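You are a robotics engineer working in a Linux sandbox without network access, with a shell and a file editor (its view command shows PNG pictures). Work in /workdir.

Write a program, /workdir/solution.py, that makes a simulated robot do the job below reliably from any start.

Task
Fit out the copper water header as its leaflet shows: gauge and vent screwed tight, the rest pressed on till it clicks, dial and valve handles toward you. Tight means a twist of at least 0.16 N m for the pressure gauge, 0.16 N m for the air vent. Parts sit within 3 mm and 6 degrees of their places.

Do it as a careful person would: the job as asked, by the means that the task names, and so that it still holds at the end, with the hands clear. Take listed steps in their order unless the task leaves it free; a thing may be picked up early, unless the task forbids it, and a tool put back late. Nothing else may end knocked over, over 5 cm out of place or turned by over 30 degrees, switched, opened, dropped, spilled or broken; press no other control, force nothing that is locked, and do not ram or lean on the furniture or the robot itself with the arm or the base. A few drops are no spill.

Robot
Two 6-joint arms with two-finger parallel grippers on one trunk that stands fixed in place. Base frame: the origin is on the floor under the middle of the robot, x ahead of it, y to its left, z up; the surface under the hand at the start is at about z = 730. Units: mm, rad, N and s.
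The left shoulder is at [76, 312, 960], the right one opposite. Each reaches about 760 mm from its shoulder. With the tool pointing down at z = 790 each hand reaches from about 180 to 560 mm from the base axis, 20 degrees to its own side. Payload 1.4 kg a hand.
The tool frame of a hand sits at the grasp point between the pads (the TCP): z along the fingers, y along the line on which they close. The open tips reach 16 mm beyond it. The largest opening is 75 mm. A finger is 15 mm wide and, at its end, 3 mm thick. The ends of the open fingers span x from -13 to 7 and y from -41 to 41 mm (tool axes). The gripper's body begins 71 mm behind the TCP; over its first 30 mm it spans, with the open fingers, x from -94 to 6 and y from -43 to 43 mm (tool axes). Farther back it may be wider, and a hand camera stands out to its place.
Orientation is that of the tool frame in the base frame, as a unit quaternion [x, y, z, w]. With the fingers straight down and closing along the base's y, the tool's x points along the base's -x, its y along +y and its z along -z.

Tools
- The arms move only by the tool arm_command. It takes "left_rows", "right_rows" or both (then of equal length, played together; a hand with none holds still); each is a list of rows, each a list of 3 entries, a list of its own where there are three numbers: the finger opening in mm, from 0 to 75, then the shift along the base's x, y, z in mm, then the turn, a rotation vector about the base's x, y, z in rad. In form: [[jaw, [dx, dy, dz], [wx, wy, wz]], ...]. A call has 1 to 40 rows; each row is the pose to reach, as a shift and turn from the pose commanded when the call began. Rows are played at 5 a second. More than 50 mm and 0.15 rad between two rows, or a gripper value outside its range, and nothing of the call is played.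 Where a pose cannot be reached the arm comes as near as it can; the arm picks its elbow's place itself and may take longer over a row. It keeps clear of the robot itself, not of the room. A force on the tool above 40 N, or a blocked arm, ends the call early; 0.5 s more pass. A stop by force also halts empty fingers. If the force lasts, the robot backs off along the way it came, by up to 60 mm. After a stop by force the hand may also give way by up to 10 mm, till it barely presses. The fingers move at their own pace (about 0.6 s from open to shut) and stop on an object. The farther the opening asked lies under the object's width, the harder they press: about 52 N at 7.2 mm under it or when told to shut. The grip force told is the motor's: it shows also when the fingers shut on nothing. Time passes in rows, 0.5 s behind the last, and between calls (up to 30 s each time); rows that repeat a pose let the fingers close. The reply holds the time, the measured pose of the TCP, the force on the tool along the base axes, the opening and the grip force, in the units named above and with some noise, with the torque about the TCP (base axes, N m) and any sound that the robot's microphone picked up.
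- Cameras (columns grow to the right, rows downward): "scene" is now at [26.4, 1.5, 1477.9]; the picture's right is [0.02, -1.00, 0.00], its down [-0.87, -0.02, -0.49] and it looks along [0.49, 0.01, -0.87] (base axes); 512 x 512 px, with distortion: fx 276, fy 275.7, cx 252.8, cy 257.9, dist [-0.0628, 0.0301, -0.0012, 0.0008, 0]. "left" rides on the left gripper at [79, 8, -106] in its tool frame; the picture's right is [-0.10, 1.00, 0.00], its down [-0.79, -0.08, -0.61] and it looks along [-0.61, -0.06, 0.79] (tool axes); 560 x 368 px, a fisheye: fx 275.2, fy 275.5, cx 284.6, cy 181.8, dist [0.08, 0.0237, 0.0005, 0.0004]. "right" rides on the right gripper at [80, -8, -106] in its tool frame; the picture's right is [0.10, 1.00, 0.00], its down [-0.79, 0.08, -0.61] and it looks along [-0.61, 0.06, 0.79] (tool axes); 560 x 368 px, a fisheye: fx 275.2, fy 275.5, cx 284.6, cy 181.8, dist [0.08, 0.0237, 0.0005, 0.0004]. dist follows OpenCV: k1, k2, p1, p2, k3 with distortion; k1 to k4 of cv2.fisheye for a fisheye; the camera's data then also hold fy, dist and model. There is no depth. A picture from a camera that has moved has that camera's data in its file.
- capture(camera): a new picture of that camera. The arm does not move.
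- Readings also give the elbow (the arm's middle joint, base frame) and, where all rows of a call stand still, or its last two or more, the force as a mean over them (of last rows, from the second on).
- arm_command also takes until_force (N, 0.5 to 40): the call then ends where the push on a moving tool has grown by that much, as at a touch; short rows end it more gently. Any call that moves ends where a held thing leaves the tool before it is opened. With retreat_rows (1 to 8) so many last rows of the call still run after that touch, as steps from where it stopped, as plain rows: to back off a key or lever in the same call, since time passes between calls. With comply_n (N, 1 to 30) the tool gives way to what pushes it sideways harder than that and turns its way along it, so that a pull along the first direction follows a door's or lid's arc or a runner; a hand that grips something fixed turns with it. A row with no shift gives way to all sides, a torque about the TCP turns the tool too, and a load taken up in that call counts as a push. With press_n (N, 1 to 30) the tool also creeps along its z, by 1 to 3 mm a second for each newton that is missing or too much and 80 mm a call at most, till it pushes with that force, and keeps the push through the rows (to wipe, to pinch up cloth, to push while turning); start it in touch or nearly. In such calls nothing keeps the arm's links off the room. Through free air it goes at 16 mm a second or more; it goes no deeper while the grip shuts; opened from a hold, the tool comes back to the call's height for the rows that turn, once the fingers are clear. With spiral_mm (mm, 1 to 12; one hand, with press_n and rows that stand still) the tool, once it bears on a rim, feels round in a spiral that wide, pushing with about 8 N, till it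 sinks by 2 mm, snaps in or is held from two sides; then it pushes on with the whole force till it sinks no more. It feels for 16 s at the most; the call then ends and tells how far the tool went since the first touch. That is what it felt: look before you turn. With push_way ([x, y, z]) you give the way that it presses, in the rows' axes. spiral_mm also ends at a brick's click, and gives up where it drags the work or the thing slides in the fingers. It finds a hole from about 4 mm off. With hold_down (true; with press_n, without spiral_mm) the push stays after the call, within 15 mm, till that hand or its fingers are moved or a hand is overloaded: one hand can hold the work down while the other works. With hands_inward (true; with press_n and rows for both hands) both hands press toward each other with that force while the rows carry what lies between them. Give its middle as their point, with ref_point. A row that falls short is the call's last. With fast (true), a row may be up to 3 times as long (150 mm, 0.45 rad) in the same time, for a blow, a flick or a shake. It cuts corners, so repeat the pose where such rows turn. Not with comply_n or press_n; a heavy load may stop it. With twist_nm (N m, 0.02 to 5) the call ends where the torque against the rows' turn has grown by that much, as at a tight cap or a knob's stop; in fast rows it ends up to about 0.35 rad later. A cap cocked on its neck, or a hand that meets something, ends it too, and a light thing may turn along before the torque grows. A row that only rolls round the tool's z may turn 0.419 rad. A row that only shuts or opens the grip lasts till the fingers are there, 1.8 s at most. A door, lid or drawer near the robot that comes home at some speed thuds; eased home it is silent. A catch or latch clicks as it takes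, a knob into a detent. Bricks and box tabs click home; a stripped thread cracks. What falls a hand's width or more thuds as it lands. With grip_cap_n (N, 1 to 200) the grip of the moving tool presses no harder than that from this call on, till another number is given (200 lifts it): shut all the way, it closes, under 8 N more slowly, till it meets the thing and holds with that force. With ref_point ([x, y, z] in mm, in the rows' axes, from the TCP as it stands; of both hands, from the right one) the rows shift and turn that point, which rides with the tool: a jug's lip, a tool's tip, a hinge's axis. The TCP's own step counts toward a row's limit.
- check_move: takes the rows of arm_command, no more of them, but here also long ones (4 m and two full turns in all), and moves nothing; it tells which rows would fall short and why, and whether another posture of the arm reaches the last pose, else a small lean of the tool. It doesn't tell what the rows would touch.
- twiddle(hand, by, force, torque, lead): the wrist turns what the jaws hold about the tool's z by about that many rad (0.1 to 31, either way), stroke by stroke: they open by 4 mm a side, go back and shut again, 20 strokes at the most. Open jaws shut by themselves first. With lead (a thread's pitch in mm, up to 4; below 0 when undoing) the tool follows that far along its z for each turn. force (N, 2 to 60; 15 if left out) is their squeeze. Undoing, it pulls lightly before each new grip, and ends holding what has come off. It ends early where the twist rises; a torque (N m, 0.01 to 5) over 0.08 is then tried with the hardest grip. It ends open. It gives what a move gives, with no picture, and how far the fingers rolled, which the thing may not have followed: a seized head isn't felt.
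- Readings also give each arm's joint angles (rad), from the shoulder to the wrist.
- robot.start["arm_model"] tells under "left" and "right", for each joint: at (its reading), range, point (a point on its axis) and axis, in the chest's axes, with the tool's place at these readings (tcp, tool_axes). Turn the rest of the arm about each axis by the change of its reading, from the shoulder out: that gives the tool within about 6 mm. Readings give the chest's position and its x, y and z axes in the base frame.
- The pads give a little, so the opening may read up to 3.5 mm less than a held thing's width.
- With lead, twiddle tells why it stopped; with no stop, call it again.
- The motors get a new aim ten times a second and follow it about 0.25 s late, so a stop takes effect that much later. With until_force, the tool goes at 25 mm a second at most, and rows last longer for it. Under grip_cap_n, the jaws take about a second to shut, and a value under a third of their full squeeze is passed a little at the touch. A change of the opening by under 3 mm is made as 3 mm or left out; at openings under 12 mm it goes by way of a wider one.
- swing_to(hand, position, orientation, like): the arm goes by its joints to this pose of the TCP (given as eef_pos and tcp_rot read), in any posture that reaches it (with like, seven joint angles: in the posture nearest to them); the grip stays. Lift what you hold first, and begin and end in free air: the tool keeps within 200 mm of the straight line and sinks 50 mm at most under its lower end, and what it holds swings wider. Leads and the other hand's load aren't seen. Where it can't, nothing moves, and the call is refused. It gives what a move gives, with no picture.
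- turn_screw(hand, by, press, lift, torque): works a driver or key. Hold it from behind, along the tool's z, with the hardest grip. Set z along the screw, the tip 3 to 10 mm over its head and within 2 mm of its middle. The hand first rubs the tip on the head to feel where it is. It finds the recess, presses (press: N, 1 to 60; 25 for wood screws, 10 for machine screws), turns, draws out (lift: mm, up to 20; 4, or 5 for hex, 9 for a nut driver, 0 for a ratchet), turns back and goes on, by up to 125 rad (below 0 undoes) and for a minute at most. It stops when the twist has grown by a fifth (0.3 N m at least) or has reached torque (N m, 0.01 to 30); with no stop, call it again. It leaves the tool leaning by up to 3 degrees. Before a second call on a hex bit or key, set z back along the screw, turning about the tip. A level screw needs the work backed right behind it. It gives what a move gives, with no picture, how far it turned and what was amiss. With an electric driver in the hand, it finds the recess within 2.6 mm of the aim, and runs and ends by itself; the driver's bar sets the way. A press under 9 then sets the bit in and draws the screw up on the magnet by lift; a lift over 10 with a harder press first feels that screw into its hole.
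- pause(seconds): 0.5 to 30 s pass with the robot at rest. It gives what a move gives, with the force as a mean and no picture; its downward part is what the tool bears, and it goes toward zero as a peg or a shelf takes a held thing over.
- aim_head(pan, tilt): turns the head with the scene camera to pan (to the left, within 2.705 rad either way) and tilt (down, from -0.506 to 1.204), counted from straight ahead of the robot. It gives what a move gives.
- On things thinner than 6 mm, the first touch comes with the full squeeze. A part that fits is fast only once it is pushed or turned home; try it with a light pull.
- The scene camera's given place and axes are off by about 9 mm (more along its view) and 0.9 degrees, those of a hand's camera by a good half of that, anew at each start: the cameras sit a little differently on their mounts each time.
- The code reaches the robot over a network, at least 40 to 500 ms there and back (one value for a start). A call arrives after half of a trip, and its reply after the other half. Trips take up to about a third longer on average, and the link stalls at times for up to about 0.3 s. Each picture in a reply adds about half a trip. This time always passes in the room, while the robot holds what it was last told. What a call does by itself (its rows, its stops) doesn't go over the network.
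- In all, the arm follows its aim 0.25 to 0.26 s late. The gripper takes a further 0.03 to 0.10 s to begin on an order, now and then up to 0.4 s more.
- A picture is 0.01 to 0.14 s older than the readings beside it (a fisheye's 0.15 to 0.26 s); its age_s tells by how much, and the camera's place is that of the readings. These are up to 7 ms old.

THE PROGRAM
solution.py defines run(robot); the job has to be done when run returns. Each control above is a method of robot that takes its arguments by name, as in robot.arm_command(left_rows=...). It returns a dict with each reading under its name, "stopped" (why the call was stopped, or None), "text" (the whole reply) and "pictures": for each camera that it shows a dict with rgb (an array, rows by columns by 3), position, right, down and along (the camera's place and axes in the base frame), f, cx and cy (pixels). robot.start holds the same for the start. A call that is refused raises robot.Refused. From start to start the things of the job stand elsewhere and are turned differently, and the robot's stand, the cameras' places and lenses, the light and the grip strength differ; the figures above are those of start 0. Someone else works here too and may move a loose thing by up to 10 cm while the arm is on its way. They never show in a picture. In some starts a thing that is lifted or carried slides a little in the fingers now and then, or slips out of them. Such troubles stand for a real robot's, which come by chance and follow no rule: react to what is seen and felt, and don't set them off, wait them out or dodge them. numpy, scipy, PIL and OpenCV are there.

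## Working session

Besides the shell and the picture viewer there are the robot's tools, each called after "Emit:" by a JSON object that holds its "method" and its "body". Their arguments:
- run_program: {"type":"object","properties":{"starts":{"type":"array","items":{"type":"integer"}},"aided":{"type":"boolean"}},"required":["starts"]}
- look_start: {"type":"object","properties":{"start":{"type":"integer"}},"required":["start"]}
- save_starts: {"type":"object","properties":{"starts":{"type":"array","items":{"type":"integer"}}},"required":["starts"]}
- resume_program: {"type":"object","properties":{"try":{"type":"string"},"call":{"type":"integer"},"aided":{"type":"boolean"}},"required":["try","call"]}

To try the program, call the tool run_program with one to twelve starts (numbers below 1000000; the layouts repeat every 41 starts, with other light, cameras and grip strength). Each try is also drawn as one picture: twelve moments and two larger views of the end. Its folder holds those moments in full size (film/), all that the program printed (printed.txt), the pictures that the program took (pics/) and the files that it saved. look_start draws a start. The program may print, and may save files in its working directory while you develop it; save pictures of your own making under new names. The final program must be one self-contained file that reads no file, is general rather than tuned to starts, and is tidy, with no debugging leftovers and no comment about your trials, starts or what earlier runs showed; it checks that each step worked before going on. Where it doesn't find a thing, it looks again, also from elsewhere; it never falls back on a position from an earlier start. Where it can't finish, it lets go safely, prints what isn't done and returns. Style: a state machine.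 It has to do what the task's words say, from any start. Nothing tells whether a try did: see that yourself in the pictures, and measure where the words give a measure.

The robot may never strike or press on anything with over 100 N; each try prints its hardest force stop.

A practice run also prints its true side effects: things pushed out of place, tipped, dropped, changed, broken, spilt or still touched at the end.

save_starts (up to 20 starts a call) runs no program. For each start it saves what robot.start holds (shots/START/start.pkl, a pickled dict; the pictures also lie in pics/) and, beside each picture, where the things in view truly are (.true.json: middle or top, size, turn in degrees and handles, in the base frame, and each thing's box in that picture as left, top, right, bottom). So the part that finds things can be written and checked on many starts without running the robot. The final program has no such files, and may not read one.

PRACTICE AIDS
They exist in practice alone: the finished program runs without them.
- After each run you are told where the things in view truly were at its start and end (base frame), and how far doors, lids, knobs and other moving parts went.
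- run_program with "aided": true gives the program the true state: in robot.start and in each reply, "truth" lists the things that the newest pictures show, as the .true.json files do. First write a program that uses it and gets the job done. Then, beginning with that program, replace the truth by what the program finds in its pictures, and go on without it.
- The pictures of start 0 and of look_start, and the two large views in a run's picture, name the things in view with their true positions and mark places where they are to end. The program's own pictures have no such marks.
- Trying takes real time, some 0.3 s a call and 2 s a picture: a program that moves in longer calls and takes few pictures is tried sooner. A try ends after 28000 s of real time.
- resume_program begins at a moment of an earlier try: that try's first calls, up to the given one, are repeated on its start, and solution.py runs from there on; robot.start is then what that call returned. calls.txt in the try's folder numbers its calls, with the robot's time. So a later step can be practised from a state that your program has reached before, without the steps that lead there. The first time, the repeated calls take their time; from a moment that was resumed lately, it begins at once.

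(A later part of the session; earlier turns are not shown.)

```bash
cd /workdir && ls -la && wc -l src/*.py *.py
```

```text
total 3276
drwxr-xr-x 10 agent agent    4096 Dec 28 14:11 .
drwxr-xr-x 22 root  root     4096 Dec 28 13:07 ..
drwxr-xr-x  2 agent agent    4096 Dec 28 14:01 __pycache__
-rw-r--r--  1 agent agent    7540 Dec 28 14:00 aid.py
-rw-r--r--  1 agent agent 3110076 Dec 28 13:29 ba0.pkl
-rw-r--r--  1 agent agent    2244 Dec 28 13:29 ba0.py
-rw-r--r--  1 agent agent    4413 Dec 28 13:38 boot.py
-rw-r--r--  1 agent agent   11975 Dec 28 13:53 boot0.pkl
-rw-r--r--  1 agent agent    1287 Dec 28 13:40 boot0.py
-rw-r--r--  1 agent agent   11975 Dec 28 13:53 boot1.pkl
-rw-r--r--  1 agent agent    6826 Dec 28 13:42 bundle.py
-rw-r--r--  1 agent agent     877 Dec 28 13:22 cam.py
-rw-r--r--  1 agent agent    1513 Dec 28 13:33 collect.py
-rw-r--r--  1 agent agent     973 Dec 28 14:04 dev.py
-rw-r--r--  1 agent agent    1053 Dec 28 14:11 diag.py
-rw-r--r--  1 agent agent     954 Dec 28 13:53 dims.pkl
-rw-r--r--  1 agent agent    2787 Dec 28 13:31 dims.py
-rw-r--r--  1 agent agent     800 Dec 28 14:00 e1.py
-rw-r--r--  1 agent agent    1757 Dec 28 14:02 errm.py
-rw-r--r--  1 agent agent    5223 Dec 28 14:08 f0.txt
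-rw-r--r--  1 agent agent    5179 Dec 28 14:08 f1.txt
-rw-r--r--  1 agent agent    2878 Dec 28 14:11 feas.py
-rw-r--r--  1 agent agent   15102 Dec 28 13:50 fing.pkl
-rw-r--r--  1 agent agent    3694 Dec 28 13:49 fing.py
-rw-r--r--  1 agent agent    1281 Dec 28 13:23 kin.py
-rw-r--r--  1 agent agent     399 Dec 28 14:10 leaf.pkl
-rw-r--r--  1 agent agent    1017 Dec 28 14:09 leaf.py
-rw-r--r--  1 agent agent     621 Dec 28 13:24 mont.py
drwxr-xr-x  3 agent agent    4096 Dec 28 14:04 old
drwxr-xr-x  2 agent agent    4096 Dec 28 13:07 pics
-rw-r--r--  1 agent agent    1158 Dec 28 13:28 pm.py
-rw-r--r--  1 agent agent    1047 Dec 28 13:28 rect.py
-rw-r--r--  1 agent agent    1225 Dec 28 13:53 rms0.pkl
-rw-r--r--  1 agent agent    1242 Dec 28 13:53 rms1.pkl
drwxr-xr-x 11 agent agent    4096 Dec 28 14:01 runs
drwxr-xr-x 47 agent agent    4096 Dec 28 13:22 shots
-rw-r--r--  1 agent agent      82 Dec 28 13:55 solution.py
drwxr-xr-x  2 agent agent    4096 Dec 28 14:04 src
drwxr-xr-x  3 agent agent    4096 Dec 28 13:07 start0
-rw-r--r--  1 agent agent    2534 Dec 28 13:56 state30.pkl
-rw-r--r--  1 agent agent     203 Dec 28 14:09 t1.py
-rw-r--r--  1 agent agent     296 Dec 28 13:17 up.py
drwxr-xr-x  2 agent agent    4096 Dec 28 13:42 v
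-rw-r--r--  1 agent agent    4237 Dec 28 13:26 xlib.py
-rw-r--r--  1 agent agent    3918 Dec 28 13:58 xrig.py
-rw-r--r--  1 agent agent    1078 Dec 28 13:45 zoomfit.py
    94 src/a_geom.py
   187 src/b_shapes.py
    63 src/c_things.py
    48 src/d_camera.py
   180 src/f_fitting.py
   244 src/g_kinematics.py
   144 src/h_grasps.py
   100 aid.py
    37 ba0.py
    71 boot.py
    22 boot0.py
    71 bundle.py
    17 cam.py
    28 collect.py
    17 dev.py
    14 diag.py
    31 dims.py
    18 e1.py
    24 errm.py
    42 feas.py
    56 fing.py
    27 kin.py
    15 leaf.py
    14 mont.py
    24 pm.py
    15 rect.py
     3 solution.py
     4 t1.py
    10 up.py
    65 xlib.py
    64 xrig.py
    17 zoomfit.py
  1766 total
```

```bash
cd /workdir && cat src/a_geom.py src/b_shapes.py src/c_things.py
```

```text
import base64
import zlib
from functools import lru_cache

import cv2
import numpy as np
from scipy.spatial import ConvexHull
from scipy.spatial.transform import Rotation

# --------------------------------------------------------------------------
# Poses are 4 x 4 matrices; lengths are in mm and angles in rad.
# --------------------------------------------------------------------------

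EX, EY, EZ = np.eye(3)
DEG = np.pi / 180


def unit(v):
    return v / (np.linalg.norm(v, axis=-1, keepdims=True) + 1e-12)


def wrap(angle):
    return (angle + np.pi) % (2 * np.pi) - np.pi


def angle_between(a, b):
    return np.arccos(np.clip((unit(a) * unit(b)).sum(-1), -1, 1))


def turn(rotvec):
    rotvec = np.asarray(rotvec, float)
    return Rotation.from_rotvec(rotvec.reshape(-1, 3)).as_matrix().reshape(rotvec.shape + (3,))


def rotvec_of(R):
    return Rotation.from_matrix(R[..., :3, :3].reshape(-1, 3, 3)).as_rotvec().reshape(R.shape[:-2] + (3,))


def pose(p=(0, 0, 0), R=np.eye(3)):
    p, R = np.asarray(p, float), np.asarray(R, float)
    T = np.zeros(np.broadcast_shapes(p.shape[:-1], R.shape[:-2]) + (4, 4))
    T[..., :3, :3], T[..., :3, 3], T[..., 3, 3] = R, p, 1
    return T


def spin(axis, angle):
    angle, K = np.asarray(angle, float)[..., None, None], np.cross(np.eye(3), axis)
    return pose(R=np.eye(3) + np.sin(angle) * K + (1 - np.cos(angle)) * (K @ K))


def inv(T):
    Rt = np.swapaxes(T[..., :3, :3], -1, -2)
    return pose(-(Rt @ T[..., :3, 3:])[..., 0], Rt)


def apply(T, points):
    """Points (n, 3) moved by one pose, or by each of many poses."""
    points = np.asarray(points, float)
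    if points.ndim == 1:
        return T[..., :3, :3] @ points + T[..., :3, 3]
    return points @ np.swapaxes(T[..., :3, :3], -1, -2) + T[..., None, :3, 3]


def nudge(shift, rotvec, centre):
    """The motion that turns about centre and then shifts."""
    R = turn(rotvec)
    return pose(np.asarray(shift) + centre - R @ centre, R)


def difference(T, origin, centre):
    """The [shift, turn] that nudge needs to bring origin to T."""
    motion = T @ inv(origin)
    return np.concatenate([apply(motion, centre) - centre, rotvec_of(motion)], -1)


def raised(T, height):
    return pose([0, 0, height]) @ T


def frame_along(z, x_hint=EX):
    """A rotation whose z axis is z and whose x axis is near x_hint."""
    z = unit(np.asarray(z, float))
    y = np.cross(z, x_hint)
    y = unit(y if np.linalg.norm(y) > 1e-6 else np.cross(z, EY))
    return np.stack([np.cross(y, z), y, z], 1)


def heading(v):
    return np.arctan2(v[..., 1], v[..., 0])


def grid(*axes):
    """Every combination of the given values, as one flat array for each axis."""
    return [a.ravel() for a in np.meshgrid(*axes, indexing="ij")]
# --------------------------------------------------------------------------
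# Shapes: every thing is a union of cones and convex blocks, each of one material.
# --------------------------------------------------------------------------

OTHER, WOOD, PAPER, ROBOT, COPPER, BRASS, BLACK, RED, BLUE, WHITE, ORANGE, DIAL, BORE = range(13)
MATERIALS = 13


class Cone:
    """A cut cone from z0 to z1 of its frame; its ends may show a disc of another material."""

    def __init__(self, z0, z1, r0, r1, material, frame=np.eye(4), ends=(None, None)):
        self.frame = frame @ pose([0, 0, z0])
        self.back = inv(self.frame)
        self.h, self.r0, self.r1, self.material, self.ends = z1 - z0, r0, r1, material, ends
        self.centre = apply(self.frame, [0, 0, self.h / 2])
        self.radius = np.hypot(self.h / 2, max(r0, r1))

    def cast(self, eye, rays):
        e, d = apply(self.back, eye), rays @ self.frame[:3, :3]
        k = (self.r1 - self.r0) / self.h
        re = self.r0 + k * e[2]
        a = d[:, 0] ** 2 + d[:, 1] ** 2 - (k * d[:, 2]) ** 2
        b = e[0] * d[:, 0] + e[1] * d[:, 1] - re * k * d[:, 2]
        disc = b * b - a * (e[0] ** 2 + e[1] ** 2 - re * re)
        t = (-b - np.sqrt(np.maximum(disc, 0))) / np.where(np.abs(a) < 1e-9, 1e-9, a)
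        z = e[2] + t * d[:, 2]
        depth = np.where((disc > 0) & (t > 0) & (z >= 0) & (z <= self.h), t, np.inf)
        material = np.full(len(rays), self.material)
        if not 0 <= e[2] <= self.h:
            z, r, end = (0, self.r0, self.ends[0]) if e[2] < 0 else (self.h, self.r1, self.ends[1])
            t = (z - e[2]) / np.where(np.abs(d[:, 2]) < 1e-9, 1e-9, d[:, 2])
            rho = np.hypot(e[0] + t * d[:, 0], e[1] + t * d[:, 1])
            hit = (t > 0) & (rho <= r)
            depth[hit] = t[hit]
            if end:
                material[hit & (rho < end[0])] = end[1]
        return depth, material

    def outline(self, eye, step):
        """Points on the rims and flanks as seen from eye, with their tangents."""
        e, points, tangents = apply(self.back, eye), [], []
        rims = [(0, self.r0), (self.h, self.r1)]
        rims += [(z, end[0]) for z, end in zip((0, self.h), self.ends) if end]
        for z, r in rims:
            a = np.linspace(0, 2 * np.pi, max(8, int(2 * np.pi * r / step)), endpoint=False)
            points.append(np.stack([r * np.cos(a), r * np.sin(a), 0 * a + z], 1))
            tangents.append(np.stack([-np.sin(a), np.cos(a), 0 * a], 1))
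        k = (self.r1 - self.r0) / self.h
        c = (self.r0 + k * e[2]) / (np.hypot(e[0], e[1]) + 1e-9)
        if abs(c) < 1:
            n = max(1, int(self.h / step))
            z = (np.arange(n) + 0.5) * self.h / n
            for a in heading(e) + np.arccos(c) * np.array([1, -1]):
                r = self.r0 + k * z
                points.append(np.stack([r * np.cos(a), r * np.sin(a), z], 1))
                tangents.append(np.tile(unit(np.array([k * np.cos(a), k * np.sin(a), 1])), (n, 1)))
        return apply(self.frame, np.vstack(points)), np.vstack(tangents) @ self.frame[:3, :3].T

    def distance(self, points):
        p = points @ self.back[:3, :3].T.astype(points.dtype) + self.back[:3, 3].astype(points.dtype)
        a = np.hypot(p[..., 0], p[..., 1]) - max(self.r0, self.r1)
        b = np.abs(p[..., 2] - self.h / 2) - self.h / 2
        return np.hypot(np.maximum(a, 0), np.maximum(b, 0)) + np.minimum(np.maximum(a, b), 0)

    def surface(self, step):
        """Points all over the surface, with their normals and materials."""
        points, normals, materials = [], [], []
        n = max(1, round(self.h / step))
        rings = [(z, self.r0 + (self.r1 - self.r0) * z / self.h, 0, None) for z in (np.arange(n) + 0.5) * self.h / n]
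        for z, r, side, end in ((0, self.r0, -1, self.ends[0]), (self.h, self.r1, 1, self.ends[1])):
            rings += [(z, rho, side, end) for rho in np.arange(r - step / 3, 0, -step)]
        for z, r, side, end in rings:
            a = np.linspace(0, 2 * np.pi, max(3, round(2 * np.pi * r / step)), endpoint=False) + z
            out = np.stack([np.cos(a), np.sin(a), 0 * a], 1)
            points.append(out * r + z * EZ)
            normals.append(0 * out + side * EZ if side else out)
            materials += [end[1] if end and r < end[0] else self.material] * len(a)
        return apply(self.frame, np.vstack(points)), np.vstack(normals) @ self.frame[:3, :3].T, np.array(materials)


class Block:
    """The convex hull of some corners."""

    def __init__(self, corners, material):
        self.corners, self.material = np.asarray(corners, float), material
        hull = ConvexHull(self.corners)
        self.faces = self.corners[hull.simplices], hull.equations[:, :3]
        self.planes = np.unique(hull.equations.round(6), axis=0)
        self.edges = [[self.corners[v] for v in face if v in hull.simplices[j]]
                      for i, face in enumerate(hull.simplices) for j in hull.neighbors[i]
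                      if j > i and hull.equations[i, :3] @ hull.equations[j, :3] < 0.9999]
        self.centre = (self.corners.min(0) + self.corners.max(0)) / 2
        self.radius = np.linalg.norm(self.corners - self.centre, axis=1).max()

    def cast(self, eye, rays):
        slope = rays @ self.planes[:, :3].T
        t = -(self.planes[:, :3] @ eye + self.planes[:, 3]) / np.where(np.abs(slope) < 1e-9, 1e-9, slope)
        near = np.where(slope <= -1e-9, t, -np.inf).max(1)
        far = np.where(slope > -1e-9, t, np.inf).min(1)
        return np.where((near < far) & (near > 0), near, np.inf), np.full(len(rays), self.material)

    def outline(self, eye, step):
        points, tangents = [], []
        for a, b in self.edges:
            n = max(1, int(np.linalg.norm(b - a) / step))
            points.append(a + (b - a) * ((np.arange(n) + 0.5) / n)[:, None])
            tangents.append(np.tile(unit(b - a), (n, 1)))
        return np.vstack(points), np.vstack(tangents)

    def distance(self, points):
        planes = self.planes.astype(points.dtype)
        return (points @ planes[:, :3].T + planes[:, 3]).max(-1)

    def surface(self, step):
        points, normals, rng = [], [], np.random.default_rng(0)
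        for (a, b, c), normal in zip(*self.faces):
            n = max(1, round(np.linalg.norm(np.cross(b - a, c - a)) / 2 / step ** 2))
            points.append(rng.dirichlet([1, 1, 1], n) @ np.array([a, b, c]))
            normals.append(np.tile(normal, (n, 1)))
        points = np.vstack(points)
        return points, np.vstack(normals), np.full(len(points), self.material)


def box(x, y, z, material):
    return Block(np.stack(grid(x, y, z), 1), material)


def rounded_box(x, y, z, r, material):
    """A box whose edges are cut back by r."""
    inner = [(lo + r, hi - r) for lo, hi in (x, y, z)]
    return Block(np.vstack([np.stack(grid(*inner[:i], side, *inner[i + 1:]), 1)
                            for i, side in enumerate((x, y, z))]), material)


def hexagon(z0, z1, flats, material):
    a, z = grid(np.arange(6) * 60 * DEG, (z0, z1))
    r = flats / np.sqrt(3)
    return Block(np.stack([r * np.cos(a), r * np.sin(a), z], 1), material)


class Shape:
    """A rigid union of cones and blocks."""

    def __init__(self, solids):
        self.solids = solids
        self.centres = np.array([s.centre for s in solids])
        self.radii = np.array([s.radius for s in solids])
        self.centre = (self.centres.min(0) + self.centres.max(0)) / 2
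        self.radius = (np.linalg.norm(self.centres - self.centre, axis=1) + self.radii).max()
        self._surfaces = {}

    def distance(self, points):
        return np.min([s.distance(points) for s in self.solids], 0)

    def surface(self, step):
        """Points on the outside, about step apart, with their normals and materials."""
        if step not in self._surfaces:
            p, n, m = (np.concatenate(a) for a in zip(*(s.surface(step) for s in self.solids)))
            outside = self.distance(p + 1.5 * n) > 0
            self._surfaces[step] = p[outside], n[outside], m[outside]
        return self._surfaces[step]

    def outline(self, eye, step):
        return tuple(np.vstack(a) for a in zip(*(s.outline(eye, step) for s in self.solids)))


def cast(scene, eye, rays):
    """Depth, material and index of the first of scene's (shape, pose) pairs that each ray meets."""
    depth = np.full(len(rays), np.inf)
    material, index = np.full(len(rays), -1), np.full(len(rays), -1)

    def pointing_at(centre, radius, e, d):
        reach = (centre - e) @ (centre - e) - radius ** 2
        return np.flatnonzero(d @ (centre - e) > np.sqrt(reach)) if reach > 0 else np.arange(len(d))

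    for i, (shape, T) in enumerate(scene):
        some = pointing_at(apply(T, shape.centre), shape.radius, eye, rays)
        e, d = apply(inv(T), eye), rays[some] @ T[:3, :3]
        for solid in shape.solids if len(some) else ():
            few = pointing_at(solid.centre, solid.radius, e, d)
            if len(few):
                t, m = solid.cast(e, d[few])
                nearer = t < depth[some[few]]
                at = some[few[nearer]]
                depth[at], material[at], index[at] = t[nearer], m[nearer], i
    return depth, material, index
# --------------------------------------------------------------------------
# The kit.  A part's frame sits at its lower end, z along it, x toward its handle or dial.
# The header's frame sits on the bench under its middle, y toward the gauge's end.
# --------------------------------------------------------------------------

BENCH_Z = 730.0
STUB_TOP, SOCKET_TOP = 81.0, 65.0


def collet(material):
    return [Cone(0, 1, 12.9, 12.9, material, ends=((8.2, BORE), None)), Cone(1, 5.5, 13, 13, BLACK)]


def threaded_foot():
    return [Cone(0, 11, 5.6, 5.6, BRASS), hexagon(11, 23, 18, BRASS)]


def valve_shape(colour):
    return Shape(collet(colour) + [
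        Cone(5.5, 22, 12.9, 12.9, colour), Cone(22, 42, 12.6, 12.6, BRASS),
        Cone(42, 64, 12.9, 12.9, colour, ends=(None, (8.2, BORE))),
        Cone(12, 18.5, 3, 3, BRASS, pose([0, 0, 32], frame_along(EX, EZ))),
        rounded_box((18, 23), (-4, 4), (16, 48), 1.3, colour)])


def pipe_shape(colour):
    return Shape([Cone(0, 90, 7.7, 7.7, colour, ends=((5.7, BORE), (5.7, BORE)))])


def cap_shape():
    return Shape(collet(BRASS) + [Cone(5.5, 26.8, 12.9, 12.9, BRASS), Cone(26.8, 30, 12.9, 10, BRASS)])


def vent_shape():
    return Shape(threaded_foot() + [Cone(23, 26, 13, 15.8, BRASS), Cone(26, 60, 15.8, 15.8, BRASS),
                                    Cone(60, 63, 15.8, 13, BRASS), Cone(63, 72, 4.6, 4.6, RED)])


def gauge_shape():
    case = pose([0, 0, 51], frame_along(EX, EZ))
    return Shape(threaded_foot() + [
        Cone(23, 29, 5, 5, BRASS), Cone(-11, -9.5, 22.3, 23.8, BLACK, case), Cone(-9.5, 9.5, 23.8, 23.8, BLACK, case),
        Cone(9.5, 11, 23.8, 22.5, BLACK, case, (None, (21.9, DIAL)))])


def header_shape():
    solids = [Cone(-213, 213, 14.1, 14.1, COPPER, pose([0, 0, 33.1], frame_along(EY)))]
    for y in range(-125, 126, 50):
        at = pose([0, y, 0])
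        solids += [Cone(38, 53, 10.4, 10.4, COPPER, at), Cone(53, 55, 10.4, 8.4, COPPER, at),
                   Cone(55, STUB_TOP - 1, 7.7, 7.7, COPPER, at), Cone(STUB_TOP - 1, STUB_TOP, 7.7, 6.7, COPPER, at)]
    for side in (1, -1):
        solids += [Cone(38, SOCKET_TOP, 11.9, 11.9, BRASS, pose([0, 190 * side, 0]), (None, (6.5, BORE))),
                   rounded_box((-20, 20), (158 * side - 7.2, 158 * side + 7.2), (12, 49.7), 1.5, BLACK)]
    return Shape(solids)


HEADER = header_shape()
TIMBER = Shape([box((-30, 30), (-225, 225), (0, 14), WOOD), box((-125, 84), (265, 305), (0, 28), WOOD),
                box((-125, 84), (-305, -265), (0, 28), WOOD)])
LEAFLET = Shape([Block([[x, y, z] for x, z in ((-97, 0), (97, 0), (0, 265)) for y in (-210, 210)], PAPER)])
OTHER_KIT = Shape([box((-200, 260), (372, 800), (0, 34), OTHER), box((-200, 260), (440, 800), (0, 70), OTHER),
                   box((180, 500), (372, 800), (0, 265), OTHER)])
```

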